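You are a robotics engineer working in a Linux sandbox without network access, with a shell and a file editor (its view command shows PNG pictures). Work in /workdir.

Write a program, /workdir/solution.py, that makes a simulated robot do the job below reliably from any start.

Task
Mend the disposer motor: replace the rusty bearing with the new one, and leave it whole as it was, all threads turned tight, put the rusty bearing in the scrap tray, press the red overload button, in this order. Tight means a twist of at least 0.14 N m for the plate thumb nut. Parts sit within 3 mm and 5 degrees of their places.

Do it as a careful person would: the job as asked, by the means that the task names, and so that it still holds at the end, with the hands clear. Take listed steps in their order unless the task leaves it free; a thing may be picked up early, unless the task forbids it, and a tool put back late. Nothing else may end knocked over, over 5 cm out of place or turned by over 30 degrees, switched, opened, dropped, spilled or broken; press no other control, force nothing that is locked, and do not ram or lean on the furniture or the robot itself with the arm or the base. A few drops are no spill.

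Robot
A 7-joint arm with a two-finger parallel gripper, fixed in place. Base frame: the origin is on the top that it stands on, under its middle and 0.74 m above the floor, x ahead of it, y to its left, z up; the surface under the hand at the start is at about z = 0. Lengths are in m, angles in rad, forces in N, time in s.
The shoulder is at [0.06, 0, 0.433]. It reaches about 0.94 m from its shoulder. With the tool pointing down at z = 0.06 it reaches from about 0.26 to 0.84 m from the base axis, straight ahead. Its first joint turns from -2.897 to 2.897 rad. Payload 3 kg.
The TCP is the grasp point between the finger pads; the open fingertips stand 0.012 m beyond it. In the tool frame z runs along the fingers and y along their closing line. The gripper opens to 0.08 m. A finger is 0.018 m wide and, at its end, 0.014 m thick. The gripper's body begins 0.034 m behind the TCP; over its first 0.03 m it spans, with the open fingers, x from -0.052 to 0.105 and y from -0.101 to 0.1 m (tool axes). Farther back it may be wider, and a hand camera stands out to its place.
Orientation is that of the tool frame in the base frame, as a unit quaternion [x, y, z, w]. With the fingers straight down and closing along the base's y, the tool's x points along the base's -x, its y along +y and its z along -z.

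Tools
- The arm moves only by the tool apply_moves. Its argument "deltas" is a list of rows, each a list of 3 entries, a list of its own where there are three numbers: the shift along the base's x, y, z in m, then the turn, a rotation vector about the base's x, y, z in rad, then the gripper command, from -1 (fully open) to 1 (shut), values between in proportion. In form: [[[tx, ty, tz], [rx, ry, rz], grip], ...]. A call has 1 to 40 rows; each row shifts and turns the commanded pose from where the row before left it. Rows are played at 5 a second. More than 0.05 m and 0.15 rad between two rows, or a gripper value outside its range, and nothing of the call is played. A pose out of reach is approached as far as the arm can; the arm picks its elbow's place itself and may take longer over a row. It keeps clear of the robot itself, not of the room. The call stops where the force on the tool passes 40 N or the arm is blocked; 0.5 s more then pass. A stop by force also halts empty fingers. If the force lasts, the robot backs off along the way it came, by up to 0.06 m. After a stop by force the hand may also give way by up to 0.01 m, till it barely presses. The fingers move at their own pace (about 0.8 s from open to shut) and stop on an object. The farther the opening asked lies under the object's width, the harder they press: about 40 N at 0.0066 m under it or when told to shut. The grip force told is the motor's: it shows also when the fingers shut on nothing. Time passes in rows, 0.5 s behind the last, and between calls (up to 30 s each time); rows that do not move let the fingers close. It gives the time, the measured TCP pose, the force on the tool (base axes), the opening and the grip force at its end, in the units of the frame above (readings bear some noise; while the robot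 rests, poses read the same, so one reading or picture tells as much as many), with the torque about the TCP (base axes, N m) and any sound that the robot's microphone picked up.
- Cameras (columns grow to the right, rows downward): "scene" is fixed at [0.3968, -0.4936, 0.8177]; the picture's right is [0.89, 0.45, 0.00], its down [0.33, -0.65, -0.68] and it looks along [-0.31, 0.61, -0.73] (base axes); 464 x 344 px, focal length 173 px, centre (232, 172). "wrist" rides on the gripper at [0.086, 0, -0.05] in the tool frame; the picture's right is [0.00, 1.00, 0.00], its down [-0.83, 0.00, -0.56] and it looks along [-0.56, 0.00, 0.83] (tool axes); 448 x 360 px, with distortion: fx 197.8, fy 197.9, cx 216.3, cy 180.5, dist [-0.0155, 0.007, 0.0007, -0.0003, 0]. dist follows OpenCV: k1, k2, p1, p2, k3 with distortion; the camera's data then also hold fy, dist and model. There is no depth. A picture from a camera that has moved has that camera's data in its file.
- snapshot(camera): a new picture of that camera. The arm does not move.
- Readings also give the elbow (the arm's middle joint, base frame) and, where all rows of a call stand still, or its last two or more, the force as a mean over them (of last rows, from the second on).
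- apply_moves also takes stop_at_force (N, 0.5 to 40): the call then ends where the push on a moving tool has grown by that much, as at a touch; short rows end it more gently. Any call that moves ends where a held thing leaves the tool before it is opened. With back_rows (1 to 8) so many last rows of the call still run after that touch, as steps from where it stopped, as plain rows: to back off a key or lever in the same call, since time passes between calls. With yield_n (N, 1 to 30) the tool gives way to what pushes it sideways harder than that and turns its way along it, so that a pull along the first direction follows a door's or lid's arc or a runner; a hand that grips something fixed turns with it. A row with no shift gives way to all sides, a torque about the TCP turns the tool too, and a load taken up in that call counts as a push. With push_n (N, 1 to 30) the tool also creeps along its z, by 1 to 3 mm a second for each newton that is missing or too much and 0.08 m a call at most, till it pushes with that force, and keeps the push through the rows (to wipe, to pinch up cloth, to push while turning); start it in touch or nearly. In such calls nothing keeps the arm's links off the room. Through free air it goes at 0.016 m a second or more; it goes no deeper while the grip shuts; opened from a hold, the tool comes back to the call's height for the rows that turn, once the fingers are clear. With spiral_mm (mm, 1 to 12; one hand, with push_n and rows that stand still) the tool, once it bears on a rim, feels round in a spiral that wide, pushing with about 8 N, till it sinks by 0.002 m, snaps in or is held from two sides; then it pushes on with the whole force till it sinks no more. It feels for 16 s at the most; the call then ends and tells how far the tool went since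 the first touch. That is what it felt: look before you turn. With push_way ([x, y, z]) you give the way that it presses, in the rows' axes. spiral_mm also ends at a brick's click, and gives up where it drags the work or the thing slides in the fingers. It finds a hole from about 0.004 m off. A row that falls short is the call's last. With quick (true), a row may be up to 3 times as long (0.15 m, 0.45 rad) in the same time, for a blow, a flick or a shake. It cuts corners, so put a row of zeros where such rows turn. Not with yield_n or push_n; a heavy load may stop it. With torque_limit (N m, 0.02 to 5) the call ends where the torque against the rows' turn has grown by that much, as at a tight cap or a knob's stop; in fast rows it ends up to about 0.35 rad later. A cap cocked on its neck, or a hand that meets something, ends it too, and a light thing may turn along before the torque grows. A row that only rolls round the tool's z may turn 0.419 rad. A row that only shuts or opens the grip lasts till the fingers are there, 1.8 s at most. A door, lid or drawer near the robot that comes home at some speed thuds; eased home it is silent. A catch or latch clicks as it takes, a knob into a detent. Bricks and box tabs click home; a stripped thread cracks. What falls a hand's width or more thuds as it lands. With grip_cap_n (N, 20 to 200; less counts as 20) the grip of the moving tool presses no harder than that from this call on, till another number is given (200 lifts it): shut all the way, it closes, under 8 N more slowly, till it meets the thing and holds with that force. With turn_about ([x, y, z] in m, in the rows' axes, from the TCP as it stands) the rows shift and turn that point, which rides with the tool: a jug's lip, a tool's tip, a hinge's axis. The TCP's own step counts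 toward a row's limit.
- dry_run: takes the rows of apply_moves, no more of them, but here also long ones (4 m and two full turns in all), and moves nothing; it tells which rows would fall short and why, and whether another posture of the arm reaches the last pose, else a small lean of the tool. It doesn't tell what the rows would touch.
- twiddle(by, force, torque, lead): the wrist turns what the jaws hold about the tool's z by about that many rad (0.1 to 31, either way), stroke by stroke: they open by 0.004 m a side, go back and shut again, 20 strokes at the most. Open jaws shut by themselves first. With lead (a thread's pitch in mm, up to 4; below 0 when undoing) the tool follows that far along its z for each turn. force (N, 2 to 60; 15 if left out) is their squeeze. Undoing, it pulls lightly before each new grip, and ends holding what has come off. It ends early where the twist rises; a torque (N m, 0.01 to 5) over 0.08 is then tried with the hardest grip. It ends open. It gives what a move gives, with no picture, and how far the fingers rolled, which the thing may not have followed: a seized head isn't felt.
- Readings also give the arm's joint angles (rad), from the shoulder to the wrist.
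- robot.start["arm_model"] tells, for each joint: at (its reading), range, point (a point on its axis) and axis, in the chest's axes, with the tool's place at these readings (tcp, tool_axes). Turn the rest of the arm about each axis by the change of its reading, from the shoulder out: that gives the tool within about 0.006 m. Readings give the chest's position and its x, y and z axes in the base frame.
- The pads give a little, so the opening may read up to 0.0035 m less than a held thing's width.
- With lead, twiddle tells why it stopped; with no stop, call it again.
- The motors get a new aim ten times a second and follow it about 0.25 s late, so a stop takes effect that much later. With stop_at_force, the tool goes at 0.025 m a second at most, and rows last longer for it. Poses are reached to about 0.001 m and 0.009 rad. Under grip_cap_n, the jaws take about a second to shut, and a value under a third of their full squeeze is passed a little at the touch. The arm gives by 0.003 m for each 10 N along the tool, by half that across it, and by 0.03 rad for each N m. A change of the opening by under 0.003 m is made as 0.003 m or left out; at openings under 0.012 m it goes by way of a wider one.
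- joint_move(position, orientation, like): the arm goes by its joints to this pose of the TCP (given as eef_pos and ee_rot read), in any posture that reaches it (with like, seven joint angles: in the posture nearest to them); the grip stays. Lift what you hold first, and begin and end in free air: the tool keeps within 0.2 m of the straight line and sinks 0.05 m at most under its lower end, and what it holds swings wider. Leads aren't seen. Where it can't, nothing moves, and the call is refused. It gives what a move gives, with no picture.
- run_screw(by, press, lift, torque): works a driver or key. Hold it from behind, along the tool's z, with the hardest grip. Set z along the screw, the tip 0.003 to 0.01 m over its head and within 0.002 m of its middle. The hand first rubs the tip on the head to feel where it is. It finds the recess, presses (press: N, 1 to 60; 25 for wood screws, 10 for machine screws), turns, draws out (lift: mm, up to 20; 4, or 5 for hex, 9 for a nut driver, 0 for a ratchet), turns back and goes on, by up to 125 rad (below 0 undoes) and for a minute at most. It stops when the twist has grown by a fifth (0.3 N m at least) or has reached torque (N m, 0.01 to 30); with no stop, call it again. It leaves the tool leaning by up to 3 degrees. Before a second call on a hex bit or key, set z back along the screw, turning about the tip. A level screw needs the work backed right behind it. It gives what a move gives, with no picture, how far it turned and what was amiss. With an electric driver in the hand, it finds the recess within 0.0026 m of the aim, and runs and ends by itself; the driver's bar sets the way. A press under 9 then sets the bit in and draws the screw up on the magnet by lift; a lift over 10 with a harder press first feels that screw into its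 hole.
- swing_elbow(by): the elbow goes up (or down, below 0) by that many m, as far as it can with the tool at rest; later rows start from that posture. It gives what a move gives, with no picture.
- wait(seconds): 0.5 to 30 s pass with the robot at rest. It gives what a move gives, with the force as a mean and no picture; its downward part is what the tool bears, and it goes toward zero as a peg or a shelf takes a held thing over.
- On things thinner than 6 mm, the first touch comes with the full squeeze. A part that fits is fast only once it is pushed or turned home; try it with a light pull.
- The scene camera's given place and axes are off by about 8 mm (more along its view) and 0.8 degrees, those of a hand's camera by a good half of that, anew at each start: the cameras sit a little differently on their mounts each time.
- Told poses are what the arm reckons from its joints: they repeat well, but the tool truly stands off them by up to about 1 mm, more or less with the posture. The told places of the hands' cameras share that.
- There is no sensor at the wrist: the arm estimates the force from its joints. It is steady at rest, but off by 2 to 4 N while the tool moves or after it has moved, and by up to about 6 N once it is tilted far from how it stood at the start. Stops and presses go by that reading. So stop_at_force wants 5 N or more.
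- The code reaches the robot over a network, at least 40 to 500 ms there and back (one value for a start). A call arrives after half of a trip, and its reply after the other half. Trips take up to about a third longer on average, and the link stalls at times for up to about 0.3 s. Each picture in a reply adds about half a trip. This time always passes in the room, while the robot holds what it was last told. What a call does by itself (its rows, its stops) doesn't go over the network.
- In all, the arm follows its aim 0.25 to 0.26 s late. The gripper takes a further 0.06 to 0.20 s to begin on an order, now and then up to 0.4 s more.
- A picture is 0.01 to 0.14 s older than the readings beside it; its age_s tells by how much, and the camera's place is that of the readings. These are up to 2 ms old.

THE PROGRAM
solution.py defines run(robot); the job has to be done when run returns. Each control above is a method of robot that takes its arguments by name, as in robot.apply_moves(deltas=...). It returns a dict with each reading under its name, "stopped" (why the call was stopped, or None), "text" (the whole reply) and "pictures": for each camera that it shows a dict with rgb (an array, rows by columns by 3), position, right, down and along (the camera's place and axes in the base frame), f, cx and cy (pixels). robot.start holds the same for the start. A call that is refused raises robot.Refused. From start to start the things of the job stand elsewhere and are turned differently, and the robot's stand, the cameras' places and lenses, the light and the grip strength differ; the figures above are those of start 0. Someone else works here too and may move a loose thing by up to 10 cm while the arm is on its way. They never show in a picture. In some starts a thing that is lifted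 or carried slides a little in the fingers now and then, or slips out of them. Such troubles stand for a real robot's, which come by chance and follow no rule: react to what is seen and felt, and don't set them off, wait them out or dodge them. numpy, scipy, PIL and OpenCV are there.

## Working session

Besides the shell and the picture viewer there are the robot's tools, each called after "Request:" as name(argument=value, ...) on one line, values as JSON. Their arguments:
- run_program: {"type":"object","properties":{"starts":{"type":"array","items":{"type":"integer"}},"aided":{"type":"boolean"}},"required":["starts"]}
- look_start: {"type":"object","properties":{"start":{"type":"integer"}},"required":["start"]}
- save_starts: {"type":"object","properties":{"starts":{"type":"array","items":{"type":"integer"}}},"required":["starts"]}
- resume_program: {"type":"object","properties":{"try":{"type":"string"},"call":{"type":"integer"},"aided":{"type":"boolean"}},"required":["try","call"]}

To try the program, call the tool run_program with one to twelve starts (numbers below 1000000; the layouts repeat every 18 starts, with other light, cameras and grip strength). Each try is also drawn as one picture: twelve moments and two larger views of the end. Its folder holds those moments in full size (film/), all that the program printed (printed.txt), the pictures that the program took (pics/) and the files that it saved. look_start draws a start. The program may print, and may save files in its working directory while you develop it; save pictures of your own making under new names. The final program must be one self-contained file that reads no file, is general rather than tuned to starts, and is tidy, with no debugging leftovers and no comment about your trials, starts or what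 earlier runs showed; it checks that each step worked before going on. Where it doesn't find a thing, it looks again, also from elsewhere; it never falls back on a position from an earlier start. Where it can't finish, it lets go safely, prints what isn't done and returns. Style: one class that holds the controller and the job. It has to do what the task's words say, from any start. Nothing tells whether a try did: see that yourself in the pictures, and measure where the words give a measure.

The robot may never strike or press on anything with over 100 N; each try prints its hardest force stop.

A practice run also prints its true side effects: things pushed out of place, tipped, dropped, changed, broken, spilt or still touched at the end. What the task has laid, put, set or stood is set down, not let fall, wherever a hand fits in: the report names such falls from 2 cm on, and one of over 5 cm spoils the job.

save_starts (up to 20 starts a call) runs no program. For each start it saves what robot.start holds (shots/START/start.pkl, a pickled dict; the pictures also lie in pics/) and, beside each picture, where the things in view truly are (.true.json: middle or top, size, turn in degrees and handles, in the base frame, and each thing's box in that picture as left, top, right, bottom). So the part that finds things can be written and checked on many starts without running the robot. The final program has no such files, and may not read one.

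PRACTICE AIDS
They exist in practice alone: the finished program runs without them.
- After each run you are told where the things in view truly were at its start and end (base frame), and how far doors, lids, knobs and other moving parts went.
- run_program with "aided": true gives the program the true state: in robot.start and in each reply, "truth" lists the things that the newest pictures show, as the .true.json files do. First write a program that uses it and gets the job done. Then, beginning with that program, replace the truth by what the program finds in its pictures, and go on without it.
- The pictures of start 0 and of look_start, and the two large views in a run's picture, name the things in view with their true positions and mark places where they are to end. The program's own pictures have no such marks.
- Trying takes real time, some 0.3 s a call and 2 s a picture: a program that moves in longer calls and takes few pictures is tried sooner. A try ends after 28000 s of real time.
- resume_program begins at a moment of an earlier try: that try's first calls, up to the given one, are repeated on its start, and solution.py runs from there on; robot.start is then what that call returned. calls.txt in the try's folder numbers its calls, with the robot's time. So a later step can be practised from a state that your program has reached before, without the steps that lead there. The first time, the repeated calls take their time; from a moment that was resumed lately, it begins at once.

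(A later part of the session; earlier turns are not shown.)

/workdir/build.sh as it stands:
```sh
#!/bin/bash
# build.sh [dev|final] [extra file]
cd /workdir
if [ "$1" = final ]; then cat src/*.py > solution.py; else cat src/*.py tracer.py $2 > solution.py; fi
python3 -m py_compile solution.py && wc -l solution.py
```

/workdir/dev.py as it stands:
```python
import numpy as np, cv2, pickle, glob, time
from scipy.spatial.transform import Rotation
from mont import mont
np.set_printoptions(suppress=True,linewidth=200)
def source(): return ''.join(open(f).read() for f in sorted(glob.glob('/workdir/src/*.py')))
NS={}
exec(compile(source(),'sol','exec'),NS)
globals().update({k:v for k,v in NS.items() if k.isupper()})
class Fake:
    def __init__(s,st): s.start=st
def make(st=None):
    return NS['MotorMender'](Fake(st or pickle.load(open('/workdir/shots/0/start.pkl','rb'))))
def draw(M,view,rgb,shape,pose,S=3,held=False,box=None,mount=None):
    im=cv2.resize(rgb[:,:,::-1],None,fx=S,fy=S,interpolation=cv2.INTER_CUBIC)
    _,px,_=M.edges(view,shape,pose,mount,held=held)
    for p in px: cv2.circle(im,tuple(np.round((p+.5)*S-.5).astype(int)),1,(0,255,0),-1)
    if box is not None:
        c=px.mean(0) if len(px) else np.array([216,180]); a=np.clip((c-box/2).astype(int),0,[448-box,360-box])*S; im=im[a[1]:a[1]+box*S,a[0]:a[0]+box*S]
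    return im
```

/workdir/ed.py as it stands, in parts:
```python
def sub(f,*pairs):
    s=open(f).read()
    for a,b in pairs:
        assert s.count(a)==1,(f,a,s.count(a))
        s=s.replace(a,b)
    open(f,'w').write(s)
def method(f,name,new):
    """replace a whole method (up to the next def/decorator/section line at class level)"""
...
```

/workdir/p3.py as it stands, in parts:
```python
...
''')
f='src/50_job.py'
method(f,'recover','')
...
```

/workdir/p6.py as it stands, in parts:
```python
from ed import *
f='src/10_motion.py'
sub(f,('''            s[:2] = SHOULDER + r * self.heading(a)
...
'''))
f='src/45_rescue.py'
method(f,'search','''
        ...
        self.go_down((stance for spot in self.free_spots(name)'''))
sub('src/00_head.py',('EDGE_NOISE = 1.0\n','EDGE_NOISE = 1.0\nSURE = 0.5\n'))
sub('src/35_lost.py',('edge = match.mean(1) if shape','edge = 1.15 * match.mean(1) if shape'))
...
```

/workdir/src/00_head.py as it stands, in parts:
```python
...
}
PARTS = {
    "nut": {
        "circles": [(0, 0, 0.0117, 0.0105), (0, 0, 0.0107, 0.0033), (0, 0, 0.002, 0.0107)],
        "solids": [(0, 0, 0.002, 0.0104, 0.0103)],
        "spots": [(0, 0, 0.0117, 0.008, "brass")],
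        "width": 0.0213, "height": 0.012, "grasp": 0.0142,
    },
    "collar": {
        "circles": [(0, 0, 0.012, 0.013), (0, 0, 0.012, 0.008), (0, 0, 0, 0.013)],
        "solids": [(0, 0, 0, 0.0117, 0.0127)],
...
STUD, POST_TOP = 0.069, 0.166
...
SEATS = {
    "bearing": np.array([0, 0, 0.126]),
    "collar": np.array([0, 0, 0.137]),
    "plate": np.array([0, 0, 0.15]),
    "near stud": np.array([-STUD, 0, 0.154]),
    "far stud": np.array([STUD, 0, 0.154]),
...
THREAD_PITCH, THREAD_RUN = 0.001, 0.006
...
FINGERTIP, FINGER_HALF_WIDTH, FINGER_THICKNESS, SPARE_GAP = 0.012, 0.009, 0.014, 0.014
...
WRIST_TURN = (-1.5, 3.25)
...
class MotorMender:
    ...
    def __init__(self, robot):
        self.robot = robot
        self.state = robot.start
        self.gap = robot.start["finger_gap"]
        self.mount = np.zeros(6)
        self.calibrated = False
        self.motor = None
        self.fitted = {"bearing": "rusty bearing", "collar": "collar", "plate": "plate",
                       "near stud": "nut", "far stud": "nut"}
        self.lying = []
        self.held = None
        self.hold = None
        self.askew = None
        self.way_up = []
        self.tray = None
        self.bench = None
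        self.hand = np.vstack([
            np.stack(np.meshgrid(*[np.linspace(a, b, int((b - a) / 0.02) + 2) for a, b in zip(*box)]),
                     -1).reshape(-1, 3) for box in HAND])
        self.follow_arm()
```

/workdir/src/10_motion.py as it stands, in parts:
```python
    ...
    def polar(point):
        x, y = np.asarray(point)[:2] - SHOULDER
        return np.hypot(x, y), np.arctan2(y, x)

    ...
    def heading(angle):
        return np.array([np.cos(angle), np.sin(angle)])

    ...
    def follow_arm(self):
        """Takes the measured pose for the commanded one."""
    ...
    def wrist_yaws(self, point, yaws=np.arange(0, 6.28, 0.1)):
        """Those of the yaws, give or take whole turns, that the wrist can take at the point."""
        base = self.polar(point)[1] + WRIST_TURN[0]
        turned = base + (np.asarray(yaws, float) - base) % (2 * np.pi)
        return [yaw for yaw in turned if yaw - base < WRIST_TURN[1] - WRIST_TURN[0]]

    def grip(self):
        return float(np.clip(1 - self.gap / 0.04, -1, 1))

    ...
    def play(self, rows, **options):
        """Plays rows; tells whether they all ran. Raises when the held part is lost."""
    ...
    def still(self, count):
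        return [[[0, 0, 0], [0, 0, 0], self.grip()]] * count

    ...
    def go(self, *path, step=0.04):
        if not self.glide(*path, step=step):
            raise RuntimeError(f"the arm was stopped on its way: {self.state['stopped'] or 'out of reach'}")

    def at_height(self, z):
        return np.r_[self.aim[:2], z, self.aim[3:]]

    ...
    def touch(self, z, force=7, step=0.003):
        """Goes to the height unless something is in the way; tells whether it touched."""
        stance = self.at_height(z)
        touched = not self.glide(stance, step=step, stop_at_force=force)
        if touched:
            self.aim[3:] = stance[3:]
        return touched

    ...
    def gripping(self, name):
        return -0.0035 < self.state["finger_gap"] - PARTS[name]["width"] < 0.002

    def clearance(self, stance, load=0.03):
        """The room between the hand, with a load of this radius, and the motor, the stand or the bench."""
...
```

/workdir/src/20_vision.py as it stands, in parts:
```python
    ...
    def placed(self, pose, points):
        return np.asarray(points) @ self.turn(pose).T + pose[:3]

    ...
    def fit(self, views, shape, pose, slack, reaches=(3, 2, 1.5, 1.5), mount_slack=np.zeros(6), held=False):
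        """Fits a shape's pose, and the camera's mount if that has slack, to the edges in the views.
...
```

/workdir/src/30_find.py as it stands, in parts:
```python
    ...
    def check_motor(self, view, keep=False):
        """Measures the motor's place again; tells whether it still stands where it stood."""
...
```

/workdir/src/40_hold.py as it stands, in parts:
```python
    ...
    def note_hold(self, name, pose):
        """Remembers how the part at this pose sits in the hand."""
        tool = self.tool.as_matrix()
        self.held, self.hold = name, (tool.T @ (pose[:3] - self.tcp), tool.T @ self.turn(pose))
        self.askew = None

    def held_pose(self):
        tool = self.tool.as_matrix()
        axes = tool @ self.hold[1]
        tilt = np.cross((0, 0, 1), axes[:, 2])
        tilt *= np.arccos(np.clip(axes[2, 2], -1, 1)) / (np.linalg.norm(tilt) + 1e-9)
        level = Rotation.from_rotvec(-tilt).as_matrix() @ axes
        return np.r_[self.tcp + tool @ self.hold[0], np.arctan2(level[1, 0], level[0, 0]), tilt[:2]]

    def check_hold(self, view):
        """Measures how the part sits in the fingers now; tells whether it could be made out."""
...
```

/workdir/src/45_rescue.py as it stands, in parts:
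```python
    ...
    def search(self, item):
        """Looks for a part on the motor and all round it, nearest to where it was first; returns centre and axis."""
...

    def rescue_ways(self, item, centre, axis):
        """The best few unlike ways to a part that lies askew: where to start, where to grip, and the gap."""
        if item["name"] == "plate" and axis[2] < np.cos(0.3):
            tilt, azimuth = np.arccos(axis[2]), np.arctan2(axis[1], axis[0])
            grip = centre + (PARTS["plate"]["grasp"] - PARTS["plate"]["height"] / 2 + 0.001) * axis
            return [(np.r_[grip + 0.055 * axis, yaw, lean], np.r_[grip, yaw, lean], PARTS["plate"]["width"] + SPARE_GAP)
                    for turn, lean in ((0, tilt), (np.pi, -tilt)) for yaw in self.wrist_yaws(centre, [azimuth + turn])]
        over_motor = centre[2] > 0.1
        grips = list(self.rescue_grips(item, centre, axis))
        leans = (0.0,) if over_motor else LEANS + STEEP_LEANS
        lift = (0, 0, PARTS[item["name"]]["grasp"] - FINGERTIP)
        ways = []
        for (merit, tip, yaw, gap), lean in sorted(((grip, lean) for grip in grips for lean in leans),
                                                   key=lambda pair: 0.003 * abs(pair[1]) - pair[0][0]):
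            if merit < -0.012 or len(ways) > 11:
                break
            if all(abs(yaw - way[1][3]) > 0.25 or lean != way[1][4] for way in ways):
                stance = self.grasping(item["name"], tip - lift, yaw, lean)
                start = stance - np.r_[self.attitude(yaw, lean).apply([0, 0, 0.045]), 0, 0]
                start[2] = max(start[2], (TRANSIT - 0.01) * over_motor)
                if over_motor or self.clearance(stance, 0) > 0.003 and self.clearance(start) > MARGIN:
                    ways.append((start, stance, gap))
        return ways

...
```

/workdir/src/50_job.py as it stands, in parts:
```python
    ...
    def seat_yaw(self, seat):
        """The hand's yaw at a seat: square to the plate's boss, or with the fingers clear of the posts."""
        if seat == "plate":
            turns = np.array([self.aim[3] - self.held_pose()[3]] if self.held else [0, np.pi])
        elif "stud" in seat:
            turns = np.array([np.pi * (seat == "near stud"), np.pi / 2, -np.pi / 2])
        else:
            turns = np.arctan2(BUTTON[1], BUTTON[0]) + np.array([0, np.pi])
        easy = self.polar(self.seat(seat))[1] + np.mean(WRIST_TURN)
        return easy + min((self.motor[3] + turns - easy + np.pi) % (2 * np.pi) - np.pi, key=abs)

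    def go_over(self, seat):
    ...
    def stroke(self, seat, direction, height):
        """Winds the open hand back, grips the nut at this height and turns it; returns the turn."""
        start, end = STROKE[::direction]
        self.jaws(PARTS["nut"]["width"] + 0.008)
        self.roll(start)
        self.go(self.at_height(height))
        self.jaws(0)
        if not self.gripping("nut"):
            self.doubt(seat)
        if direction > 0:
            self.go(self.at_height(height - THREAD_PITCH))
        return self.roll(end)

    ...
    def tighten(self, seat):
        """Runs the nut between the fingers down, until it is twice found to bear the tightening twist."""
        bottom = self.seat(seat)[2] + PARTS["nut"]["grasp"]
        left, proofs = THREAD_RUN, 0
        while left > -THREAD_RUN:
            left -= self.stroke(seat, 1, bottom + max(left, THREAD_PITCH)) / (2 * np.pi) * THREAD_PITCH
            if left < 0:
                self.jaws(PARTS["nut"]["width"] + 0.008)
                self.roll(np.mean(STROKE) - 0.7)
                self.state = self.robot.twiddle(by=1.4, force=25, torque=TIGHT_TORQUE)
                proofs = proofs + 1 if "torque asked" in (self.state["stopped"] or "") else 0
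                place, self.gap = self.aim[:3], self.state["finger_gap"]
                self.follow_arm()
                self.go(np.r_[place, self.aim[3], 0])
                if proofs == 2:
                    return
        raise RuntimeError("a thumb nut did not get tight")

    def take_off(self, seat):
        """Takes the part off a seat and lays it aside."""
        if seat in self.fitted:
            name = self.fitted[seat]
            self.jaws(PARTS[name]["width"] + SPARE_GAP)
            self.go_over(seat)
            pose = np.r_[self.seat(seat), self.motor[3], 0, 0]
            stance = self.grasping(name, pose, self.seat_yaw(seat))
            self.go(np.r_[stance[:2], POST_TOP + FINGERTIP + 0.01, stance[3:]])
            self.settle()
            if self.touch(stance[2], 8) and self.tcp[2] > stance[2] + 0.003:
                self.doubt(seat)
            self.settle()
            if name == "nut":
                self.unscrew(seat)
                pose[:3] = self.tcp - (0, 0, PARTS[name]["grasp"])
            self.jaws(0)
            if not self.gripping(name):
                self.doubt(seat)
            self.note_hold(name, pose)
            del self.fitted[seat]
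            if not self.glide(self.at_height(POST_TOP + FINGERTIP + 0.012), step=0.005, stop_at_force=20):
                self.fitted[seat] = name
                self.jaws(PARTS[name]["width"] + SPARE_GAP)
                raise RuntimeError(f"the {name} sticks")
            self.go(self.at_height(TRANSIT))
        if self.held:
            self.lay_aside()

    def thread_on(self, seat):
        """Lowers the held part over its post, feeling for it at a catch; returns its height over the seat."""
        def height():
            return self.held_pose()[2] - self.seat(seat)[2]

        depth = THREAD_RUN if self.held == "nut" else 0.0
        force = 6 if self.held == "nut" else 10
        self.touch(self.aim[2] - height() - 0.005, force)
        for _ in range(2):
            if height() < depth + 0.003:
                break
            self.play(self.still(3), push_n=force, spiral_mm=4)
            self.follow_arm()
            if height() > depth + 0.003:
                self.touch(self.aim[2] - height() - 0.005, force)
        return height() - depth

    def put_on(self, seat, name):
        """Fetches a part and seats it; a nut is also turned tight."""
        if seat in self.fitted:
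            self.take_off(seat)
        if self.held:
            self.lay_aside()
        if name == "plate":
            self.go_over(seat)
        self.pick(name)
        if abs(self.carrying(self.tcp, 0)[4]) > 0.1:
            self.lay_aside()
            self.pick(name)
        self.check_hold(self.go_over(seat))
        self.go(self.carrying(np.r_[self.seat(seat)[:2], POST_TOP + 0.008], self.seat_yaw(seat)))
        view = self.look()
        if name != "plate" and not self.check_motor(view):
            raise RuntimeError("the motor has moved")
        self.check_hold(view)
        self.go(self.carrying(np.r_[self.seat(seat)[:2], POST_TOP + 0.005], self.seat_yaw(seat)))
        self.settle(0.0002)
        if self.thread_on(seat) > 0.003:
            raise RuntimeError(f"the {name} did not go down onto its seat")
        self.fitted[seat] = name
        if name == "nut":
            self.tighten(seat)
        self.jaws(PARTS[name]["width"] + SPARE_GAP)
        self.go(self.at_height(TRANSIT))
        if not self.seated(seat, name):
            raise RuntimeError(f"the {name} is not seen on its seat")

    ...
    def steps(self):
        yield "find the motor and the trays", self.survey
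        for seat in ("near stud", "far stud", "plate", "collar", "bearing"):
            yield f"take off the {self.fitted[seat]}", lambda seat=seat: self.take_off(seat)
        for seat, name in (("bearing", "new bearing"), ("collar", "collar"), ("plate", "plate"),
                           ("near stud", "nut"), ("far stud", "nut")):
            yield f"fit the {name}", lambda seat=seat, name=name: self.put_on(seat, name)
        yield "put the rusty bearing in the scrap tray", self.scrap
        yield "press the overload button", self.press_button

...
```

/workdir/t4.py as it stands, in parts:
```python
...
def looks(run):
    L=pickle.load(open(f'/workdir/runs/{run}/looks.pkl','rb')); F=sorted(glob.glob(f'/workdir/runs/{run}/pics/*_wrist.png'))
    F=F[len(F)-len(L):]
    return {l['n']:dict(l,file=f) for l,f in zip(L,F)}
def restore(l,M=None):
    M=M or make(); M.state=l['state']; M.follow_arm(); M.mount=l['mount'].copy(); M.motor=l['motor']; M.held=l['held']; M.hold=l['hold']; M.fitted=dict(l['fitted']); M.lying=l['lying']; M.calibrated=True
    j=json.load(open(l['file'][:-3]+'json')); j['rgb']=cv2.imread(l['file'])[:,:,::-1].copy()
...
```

View /tmp/a.png

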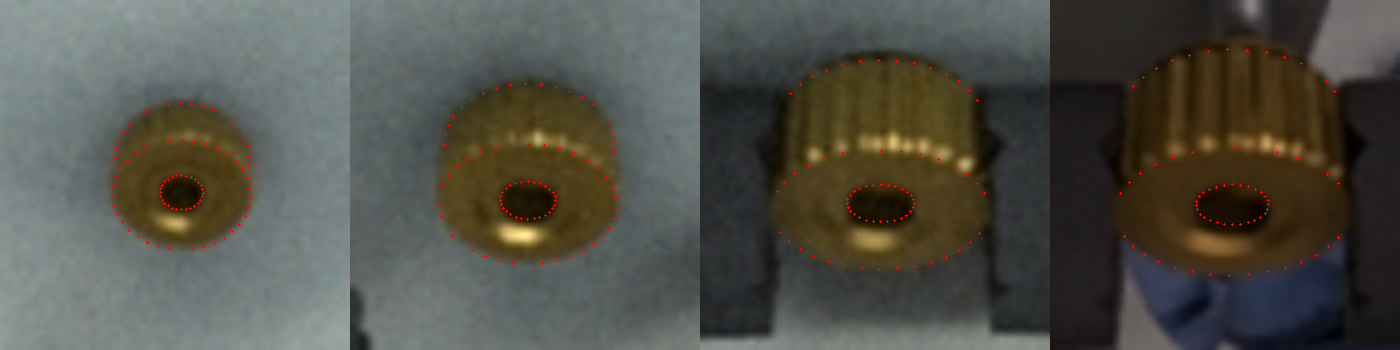

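```bash
cd /workdir && cat > t22.py <<'E'
from t4 import *
import re,multiprocessing as mp
cases=[]
for f in sorted(glob.glob('runs/018_start*/log.txt')+glob.glob('runs/024_start*/log.txt')):
    run=f.split('/')[1]; T=open(f).read().split('\n'); L=looks(run)
    for i,l in enumerate(T):
        m=re.search(r'> close_on \{name:(%s),pose:\[([^]]*)\].* view(\d+)'%sys.argv[1],l)
        if m:
            ns=[n for n in sorted(L) if n>=int(m.group(3))][:5]
            if len(ns)==5 and all(L[n]['held']==sys.argv[1] for n in ns[2:]) and L[ns[4]]['state']['eef_pos'][2]>.17: cases.append((np.array(m.group(2).split(),float),[L[n] for n in ns]))
name=sys.argv[1]; base=PARTS[name]['circles']
V=eval(sys.argv[2])
def one(c):
    pose0,ls=c; R=[restore(l) for l in ls]; out=[]
    for circ in V:
        PARTS[name]['circles']=circ or base; sh=PARTS[name]
        M=R[0][0]; pose=M.fit([R[0][1]],sh,pose0,[.003,.003,.001,0,0,0])[0]
        pose,_,s=M.fit([R[0][1],R[1][1]],sh,pose,[.002,.002,.002,0,0,0])
        M=R[2][0]; M.note_hold(name,pose); h0=M.hold[0].copy(); hold=M.hold
        for k in (2,3,4):
            M=R[k][0]; M.hold=hold; M.check_hold(R[k][1]); hold=M.hold
        s2=M.fit([R[4][1]],sh,M.held_pose(),[.001,.001,.0002,0,.005,.005],held=True)[2]
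        ex=np.nan
        if ls[4]['truth']:
            T=ls[4]['truth']; est=M.held_pose()[:3]; M.check_motor(R[4][1])
            nut=min((np.array(t['centre']) for t in T if name in t['name']),key=lambda c:np.linalg.norm(c-est),default=None); mot=[t for t in T if t['name'].endswith('disposer motor')]
            if nut is not None and mot:
                seat=min(SEATS,key=lambda s:np.linalg.norm((M.seat(s)-est)[:2])); ts=M.placed(np.r_[mot[0]['centre'][:2],0,np.radians(mot[0]['yaw']),0,0],SEATS[seat])
                ex=(R[4][1]['tool'].T@((est-nut)-(M.seat(seat)-ts))*(1,1,0))[0]*1e3
        out.append([(pose[2]-pose0[2])*1e3,s,(hold[0]-h0)[0]*1e3,(hold[0]-h0)[2]*1e3,s2,ex])
    return out
with mp.Pool(8) as p: A=np.array(p.map(one,cases))
print(len(cases),'z share dx dz share2 truth-x')
for k,circ in enumerate(V): print(circ,np.round(np.nanmean(A[:,k],0),2),np.round(np.nanstd(A[:,k],0),2))
E
nproc; time python3 t22.py nut "[None]+[[(0,0,zt,rt),(0,0,zh,.0033),(0,0,zb,rb)] for zt,rt,zh,zb,rb in ((.0117,.0105,.0107,.001,.0107),(.0117,.0105,.0107,.0003,.0105),(.0117,.0105,.0107,.0,.01),(.012,.0105,.011,.001,.0105),(.012,.0102,.011,.0,.0102),(.012,.0105,.0115,.0,.0102),(.012,.0105,.0107,.0,.0105),(.0115,.0105,.0107,.0005,.0105))]"
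```

```text
2
43 z share dx dz share2 truth-x
None [-0.09  0.76 -0.47 -0.    0.68 -0.94] [0.39 0.04 0.42 0.06 0.05 0.76]
[(0, 0, 0.0117, 0.0105), (0, 0, 0.0107, 0.0033), (0, 0, 0.001, 0.0107)] [-0.39  0.74 -0.48  0.01  0.66 -1.53] [0.46 0.05 0.43 0.07 0.05 0.81]
[(0, 0, 0.0117, 0.0105), (0, 0, 0.0107, 0.0033), (0, 0, 0.0003, 0.0105)] [-0.59  0.7  -0.95  0.19  0.65 -2.13] [0.42 0.04 0.88 0.57 0.04 0.73]
[(0, 0, 0.0117, 0.0105), (0, 0, 0.0107, 0.0033), (0, 0, 0.0, 0.01)] [-0.17  0.72 -0.7   0.17  0.67 -1.42] [0.46 0.05 0.68 0.41 0.05 0.74]
[(0, 0, 0.012, 0.0105), (0, 0, 0.011, 0.0033), (0, 0, 0.001, 0.0105)] [-0.5   0.73 -0.55  0.13  0.67 -1.3 ] [0.48 0.05 0.67 0.38 0.06 0.81]
[(0, 0, 0.012, 0.0102), (0, 0, 0.011, 0.0033), (0, 0, 0.0, 0.0102)] [-0.5   0.71 -0.79  0.07  0.59 -1.29] [0.4  0.03 0.99 0.48 0.04 1.1 ]
[(0, 0, 0.012, 0.0105), (0, 0, 0.0115, 0.0033), (0, 0, 0.0, 0.0102)] [-1.04  0.73 -1.05  0.03  0.64 -2.2 ] [0.38 0.05 0.61 0.27 0.06 0.82]
[(0, 0, 0.012, 0.0105), (0, 0, 0.0107, 0.0033), (0, 0, 0.0, 0.0105)] [-1.12  0.64 -1.55  0.29  0.59 -2.84] [0.4  0.04 1.32 0.93 0.04 0.93]
[(0, 0, 0.0115, 0.0105), (0, 0, 0.0107, 0.0033), (0, 0, 0.0005, 0.0105)] [-0.28  0.75 -0.59 -0.    0.69 -1.64] [0.4  0.05 0.42 0.07 0.05 0.77]
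real	0m15.113s
user	0m28.647s
sys	0m0.537s
```

```bash
cd /workdir && time python3 t22.py nut "[None]+[[(0,0,zt,rt),(0,0,zh,rh),(0,0,zb,rb)] for zt,rt,zh,rh,zb,rb in ((.0117,.0103,.0107,.0033,.002,.0105),(.0117,.0103,.0107,.0032,.0015,.0104),(.0117,.0105,.0112,.0033,.002,.0107),(.0117,.0105,.0102,.0033,.002,.0107),(.0114,.0105,.0107,.0033,.002,.0107),(.0112,.0105,.0107,.0033,.0015,.0105),(.0112,.0104,.0107,.0032,.001,.0103),(.0112,.0105,.0105,.0032,.001,.0103),(.012,.0103,.011,.0032,.002,.0105),(.012,.0101,.011,.0032,.002,.0105),(.0115,.0103,.0107,.0032,.0015,.0105),(.0112,.0103,.0107,.0032,.0015,.0105))]"; python3 t22.py collar "[None]+[[(0,0,.012,r),(0,0,.012,h),(0,0,b,r)] for r,h,b in ((.0128,.008,0),(.0128,.008,.0004),(.013,.008,.0006),(.0129,.0079,.0004))]"
```

```text
43 z share dx dz share2 truth-x
None [-0.09  0.76 -0.47 -0.    0.68 -0.94] [0.39 0.04 0.42 0.06 0.05 0.76]
[(0, 0, 0.0117, 0.0103), (0, 0, 0.0107, 0.0033), (0, 0, 0.002, 0.0105)] [ 0.41  0.78 -0.16 -0.02  0.69  0.  ] [0.33 0.03 0.41 0.06 0.05 0.68]
[(0, 0, 0.0117, 0.0103), (0, 0, 0.0107, 0.0032), (0, 0, 0.0015, 0.0104)] [ 0.3   0.78 -0.18 -0.01  0.68 -0.15] [0.39 0.03 0.4  0.07 0.04 0.71]
[(0, 0, 0.0117, 0.0105), (0, 0, 0.0112, 0.0033), (0, 0, 0.002, 0.0107)] [-0.25  0.81 -0.62 -0.04  0.71 -0.97] [0.37 0.04 0.42 0.06 0.05 0.67]
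[(0, 0, 0.0117, 0.0105), (0, 0, 0.0102, 0.0033), (0, 0, 0.002, 0.0107)] [-0.3   0.7  -0.57 -0.08  0.61 -1.26] [0.37 0.05 0.55 0.35 0.06 0.72]
[(0, 0, 0.0114, 0.0105), (0, 0, 0.0107, 0.0033), (0, 0, 0.002, 0.0107)] [ 0.16  0.79 -0.51 -0.05  0.69 -0.74] [0.35 0.04 0.43 0.05 0.05 0.66]
[(0, 0, 0.0112, 0.0105), (0, 0, 0.0107, 0.0033), (0, 0, 0.0015, 0.0105)] [ 0.43  0.79 -0.58 -0.04  0.71 -0.63] [0.38 0.03 0.43 0.05 0.06 0.65]
[(0, 0, 0.0112, 0.0104), (0, 0, 0.0107, 0.0032), (0, 0, 0.001, 0.0103)] [ 0.6   0.81 -0.43 -0.04  0.68 -0.37] [0.39 0.03 0.43 0.06 0.07 0.65]
[(0, 0, 0.0112, 0.0105), (0, 0, 0.0105, 0.0032), (0, 0, 0.001, 0.0103)] [ 0.4   0.77 -0.55 -0.02  0.68 -0.7 ] [0.37 0.03 0.42 0.05 0.04 0.67]
[(0, 0, 0.012, 0.0103), (0, 0, 0.011, 0.0032), (0, 0, 0.002, 0.0105)] [ 0.04  0.78 -0.17 -0.    0.67 -0.13] [0.39 0.03 0.41 0.07 0.04 0.7 ]
[(0, 0, 0.012, 0.0101), (0, 0, 0.011, 0.0032), (0, 0, 0.002, 0.0105)] [ 0.32  0.78  0.07 -0.04  0.66  0.41] [0.38 0.02 0.44 0.06 0.04 0.68]
[(0, 0, 0.0115, 0.0103), (0, 0, 0.0107, 0.0032), (0, 0, 0.0015, 0.0105)] [ 0.44  0.8  -0.21 -0.03  0.69 -0.21] [0.38 0.02 0.41 0.06 0.04 0.68]
[(0, 0, 0.0112, 0.0103), (0, 0, 0.0107, 0.0032), (0, 0, 0.0015, 0.0105)] [ 0.84  0.82 -0.21 -0.05  0.69  0.04] [0.39 0.02 0.43 0.06 0.06 0.66]
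23 z share dx dz share2 truth-x
None [-0.11  0.77 -0.19 -0.04  0.67 -1.04] [0.76 0.03 0.58 0.57 0.08 0.48]
[(0, 0, 0.012, 0.0128), (0, 0, 0.012, 0.008), (0, 0, 0, 0.0128)] [0.7  0.76 0.21 0.03 0.66 0.15] [0.77 0.02 0.55 0.65 0.09 0.47]
[(0, 0, 0.012, 0.0128), (0, 0, 0.012, 0.008), (0, 0, 0.0004, 0.0128)] [ 0.86  0.77  0.77 -0.31  0.66  1.16] [0.77 0.03 0.57 0.85 0.06 0.65]
[(0, 0, 0.012, 0.013), (0, 0, 0.012, 0.008), (0, 0, 0.0006, 0.013)] [ 0.18  0.79  0.43 -0.42  0.62  0.19] [0.78 0.03 0.75 0.84 0.05 0.8 ]
[(0, 0, 0.012, 0.0129), (0, 0, 0.012, 0.0079), (0, 0, 0.0004, 0.0129)] [ 0.48  0.79  0.25 -0.11  0.66  0.01] [0.76 0.03 0.56 0.75 0.07 0.43]
real	0m18.321s
user	0m35.122s
sys	0m0.569s
```

```bash
cd /workdir && python3 t22.py nut "[[(0,0,zt,rt),(0,0,zh,rh),(0,0,zb,rb)] for zt,rt,zh,rh,zb,rb in ((.012,.0102,.0114,.0032,.002,.0105),(.0118,.0102,.0113,.0032,.002,.0105),(.0118,.0102,.0113,.0033,.0018,.0105),(.0117,.0103,.0112,.0032,.002,.0105),(.0117,.0102,.0113,.0032,.0015,.0105))]"; python3 t22.py "new bearing" "[None]"
```

```text
43 z share dx dz share2 truth-x
[(0, 0, 0.012, 0.0102), (0, 0, 0.0114, 0.0032), (0, 0, 0.002, 0.0105)] [ 0.14  0.82 -0.09 -0.04  0.67  0.16] [0.39 0.02 0.43 0.06 0.06 0.67]
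[(0, 0, 0.0118, 0.0102), (0, 0, 0.0113, 0.0032), (0, 0, 0.002, 0.0105)] [ 0.43  0.82 -0.06 -0.05  0.69  0.34] [0.4  0.03 0.42 0.06 0.06 0.66]
[(0, 0, 0.0118, 0.0102), (0, 0, 0.0113, 0.0033), (0, 0, 0.0018, 0.0105)] [ 0.28  0.84 -0.15 -0.04  0.72  0.05] [0.4  0.02 0.43 0.06 0.07 0.67]
[(0, 0, 0.0117, 0.0103), (0, 0, 0.0112, 0.0032), (0, 0, 0.002, 0.0105)] [ 0.4   0.82 -0.19 -0.04  0.69  0.13] [0.38 0.02 0.43 0.06 0.06 0.66]
[(0, 0, 0.0117, 0.0102), (0, 0, 0.0113, 0.0032), (0, 0, 0.0015, 0.0105)] [ 0.29  0.83 -0.2  -0.06  0.69 -0.09] [0.4  0.03 0.43 0.06 0.06 0.68]
22 z share dx dz share2 truth-x
None [ 0.18  0.74  0.07 -0.07  0.8   0.14] [0.4  0.09 0.31 0.2  0.08 0.62]
```

```bash
cd /workdir && cp -r src src_v24 && cat ed.py && cat > p7.py <<'E'
from ed import *
sub('src/00_head.py',
('''PARTS = {
    "nut": {
        "circles": [(0, 0, 0.0117, 0.0105), (0, 0, 0.0107, 0.0033), (0, 0, 0.002, 0.0107)],
        "solids": [(0, 0, 0.002, 0.0104, 0.0103)],
        "spots": [(0, 0, 0.0117, 0.008, "brass")],
        "width": 0.0213, "height": 0.012, "grasp": 0.0142,
    },
''','''NUT = {
    "circles": [(0, 0, 0.0118, 0.0102), (0, 0, 0.0113, 0.0033), (0, 0, 0.0018, 0.0105)],
    "solids": [(0, 0, 0.002, 0.0104, 0.0103)],
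    "spots": [(0, 0, 0.0118, 0.008, "brass")],
    "width": 0.0213, "height": 0.012, "grasp": 0.0142,
}
PARTS = {
    "near nut": NUT,
    "far nut": NUT,
'''),
('[(0, 0, 0.012, 0.013), (0, 0, 0.012, 0.008), (0, 0, 0, 0.013)]','[(0, 0, 0.012, 0.0129), (0, 0, 0.012, 0.0079), (0, 0, 0.0004, 0.0129)]'),
('"near stud": "nut", "far stud": "nut"}','"near stud": "near nut", "far stud": "far nut"}'))
s=open('src/50_job.py').read()
s=s.replace('PARTS["nut"]','NUT').replace('self.gripping("nut")','self.gripping(self.fitted[seat])').replace('if name == "nut":','if "stud" in seat:')
s=s.replace('("near stud", "nut"), ("far stud", "nut")','("near stud", "near nut"), ("far stud", "far nut")')
open('src/50_job.py','w').write(s)
sub('src/50_job.py',
('proofs = proofs + 1 if "torque asked" in (self.state["stopped"] or "") else 0','proofs += "torque asked" in (self.state["stopped"] or "")'),
('''        if self.thread_on(seat) > 0.003:
            raise RuntimeError(f"the {name} did not go down onto its seat")
''','''        self.thread_on(seat)
'''))
method('src/50_job.py','thread_on','''    def thread_on(self, seat):
        """Lowers the held part over its post; where it catches, tries a little aside and then feels round."""
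        run, force = (THREAD_RUN, 6) if "stud" in seat else (0.0, 10)
        bottom, over = self.seat(seat)[2], self.aim
        for k, spiral in enumerate((0, 0, 0, 0, 0, 2, 4, 4), 1):
            self.touch(self.aim[2] - self.held_pose()[2] + bottom - 0.005, force)
            if self.held_pose()[2] > POST_TOP - 0.003 and not spiral:
                aside = 0.0005 * np.sqrt(k) * self.heading(2.4 * k)
                self.go(self.at_height(over[2]), over + np.r_[aside, 0, 0, 0])
            elif self.held_pose()[2] > bottom + run + 0.003:
                self.play(self.still(3), push_n=force, spiral_mm=max(spiral, 2))
                self.follow_arm()
            if self.held_pose()[2] < bottom + run + 0.003:
                return
        raise RuntimeError(f"the {self.held} did not go down onto its seat")
''')
E
python3 p7.py; grep -n '"nut"' src/*.py; cat e7.py
```

```text
def sub(f,*pairs):
    s=open(f).read()
    for a,b in pairs:
        assert s.count(a)==1,(f,a,s.count(a))
        s=s.replace(a,b)
    open(f,'w').write(s)
def method(f,name,new):
    """replace a whole method (up to the next def/decorator/section line at class level)"""
    import re
    s=open(f).read()
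    m=re.search(r'(    @\w+\n)?    def %s\('%name,s); assert m,(f,name)
    n=re.search(r'\n(    def |    @|    # ---|def )',s[m.end():])
    end=m.end()+n.start()+1 if n else len(s)
    s=s[:m.start()]+(new.strip('\n')+'\n\n' if new.strip() else '')+('\n' if n and n.group(1)=='def ' else '')+s[end:]
    open(f,'w').write(s)
def experiment(M):
    """The parts taken off and put on without threading; practice drops at random points of the carries."""
    rng=np.random.default_rng(int(abs(M.state['eef_pos'][0])*1e5)+SEED)
    play=M.play; armed=[None]; limit=[10**6]
    class Enough(Exception): pass
    def dropping(rows,**o):
        if len(_LOOKS)>limit[0]: raise Enough()
        if M.held and armed[0] is not None and not o and M.askew is None:
            P=M.tcp+np.cumsum([r[0] for r in rows],0); r=np.linalg.norm(P[:,:2]-M.motor[:2],axis=1)
            ok=np.where((P[:,2]>.2)&(np.linalg.norm(P[:,:2]-M.tcp[:2],axis=1)>.004)&(r>armed[0][0])&(r<armed[0][1]))[0]
            if len(ok):
                k=rng.choice(ok); name=M.held; armed[0]=None
                play(rows[:k+1]); M.follow_arm()
                M.robot.apply_moves(deltas=[[[0,0,0],[0,0,0],-1]]*4)
                _say('R drop',name,round(r[k],3))
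                return play(M.still(6))
        return play(rows,**o)
    M.play=dropping
    M.attempt(M.survey)
    def do(label,f):
        armed[0]=ZONES[label][rng.integers(len(ZONES[label]))] if label in ZONES else None
        limit[0]=len(_LOOKS)+55
        t=M.attempt(f); _say('R step',label,t)
        if t: print(label,t)
        return t
    for s in ('near stud','far stud','plate','collar','bearing'):
        if do('off '+s,lambda:M.take_off(s)): return
    for s,n in (('bearing','new bearing'),('collar','collar'),('plate','plate')):
        if do('on '+s,lambda:M.put_on(s,n)): return
    print('all well')
SEED=1
IN,RIM=(.015,.075),(.075,.11)
ZONES={'off far stud':[RIM],'off collar':[IN,IN,RIM],'off bearing':[IN,IN,RIM],'on collar':[IN],'on plate':[(.06,.14)]}
```

```bash
cd /workdir && cat > p8.py <<'E'
from ed import *
sub('src/10_motion.py',('''    def grip(self):''','''    def easy_yaw(self, point, yaws):
        """The one of the yaws, give or take whole turns, that is nearest to the middle of the wrist's range."""
        middle = self.polar(point)[1] + np.mean(WRIST_TURN)
        return middle + min((np.asarray(yaws) - middle + np.pi) % (2 * np.pi) - np.pi, key=abs)

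    def grip(self):'''))
sub('src/50_job.py',('''        easy = self.polar(self.seat(seat))[1] + np.mean(WRIST_TURN)
        return easy + min((self.motor[3] + turns - easy + np.pi) % (2 * np.pi) - np.pi, key=abs)
''','''        return self.easy_yaw(self.seat(seat), self.motor[3] + turns)
'''))
sub('src/45_rescue.py',('''            tilt, azimuth = np.arccos(axis[2]), np.arctan2(axis[1], axis[0])
            grip = centre + (PARTS["plate"]["grasp"] - PARTS["plate"]["height"] / 2 + 0.001) * axis
            return [(np.r_[grip + 0.055 * axis, yaw, lean], np.r_[grip, yaw, lean], PARTS["plate"]["width"] + SPARE_GAP)
                    for turn, lean in ((0, tilt), (np.pi, -tilt)) for yaw in self.wrist_yaws(centre, [azimuth + turn])]
''','''            return self.plate_ways(centre, axis)
'''),
('''    def rescue_ways(self''','''    def plate_ways(self, centre, axis):
        """Ways to the boss of the plate as it leans on something, the roomiest first."""
        plate = PARTS["plate"]
        tilt, azimuth = np.arccos(axis[2]), np.arctan2(axis[1], axis[0])
        grip = centre + (plate["grasp"] - plate["height"] / 2 + 0.001) * axis
        stances = [np.r_[grip, self.easy_yaw(centre, [azimuth + turn]), lean]
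                   for turn, lean in ((0, tilt), (np.pi, -tilt))]
        return [(stance + np.r_[0.055 * axis, 0, 0], stance, plate["width"] + SPARE_GAP)
                for stance in sorted(stances, key=lambda stance: -self.clearance(stance, 0))
                if self.clearance(stance, 0) > -0.003]

    def rescue_ways(self'''))
E
python3 p8.py; python3 - <<'E'
import numpy as np
from scipy.spatial.transform import Rotation
for yaw,lean in ((0,1.2),(np.pi,-1.2)):
    R=Rotation.from_euler("ZY",[yaw,lean+np.pi]); print(R.apply([0,0,1]).round(2), R.apply([.086,0,-.05]).round(3))
E
```

```text
[-0.93  0.   -0.36] [0.015 0.    0.098]
[-0.93  0.   -0.36] [ 0.078 -0.    -0.062]
```

```bash
cd /workdir && sed -i 's/^SEED=1/SEED=2/' e7.py && ./build.sh dev e7.py
```

```text
1670 solution.py
```

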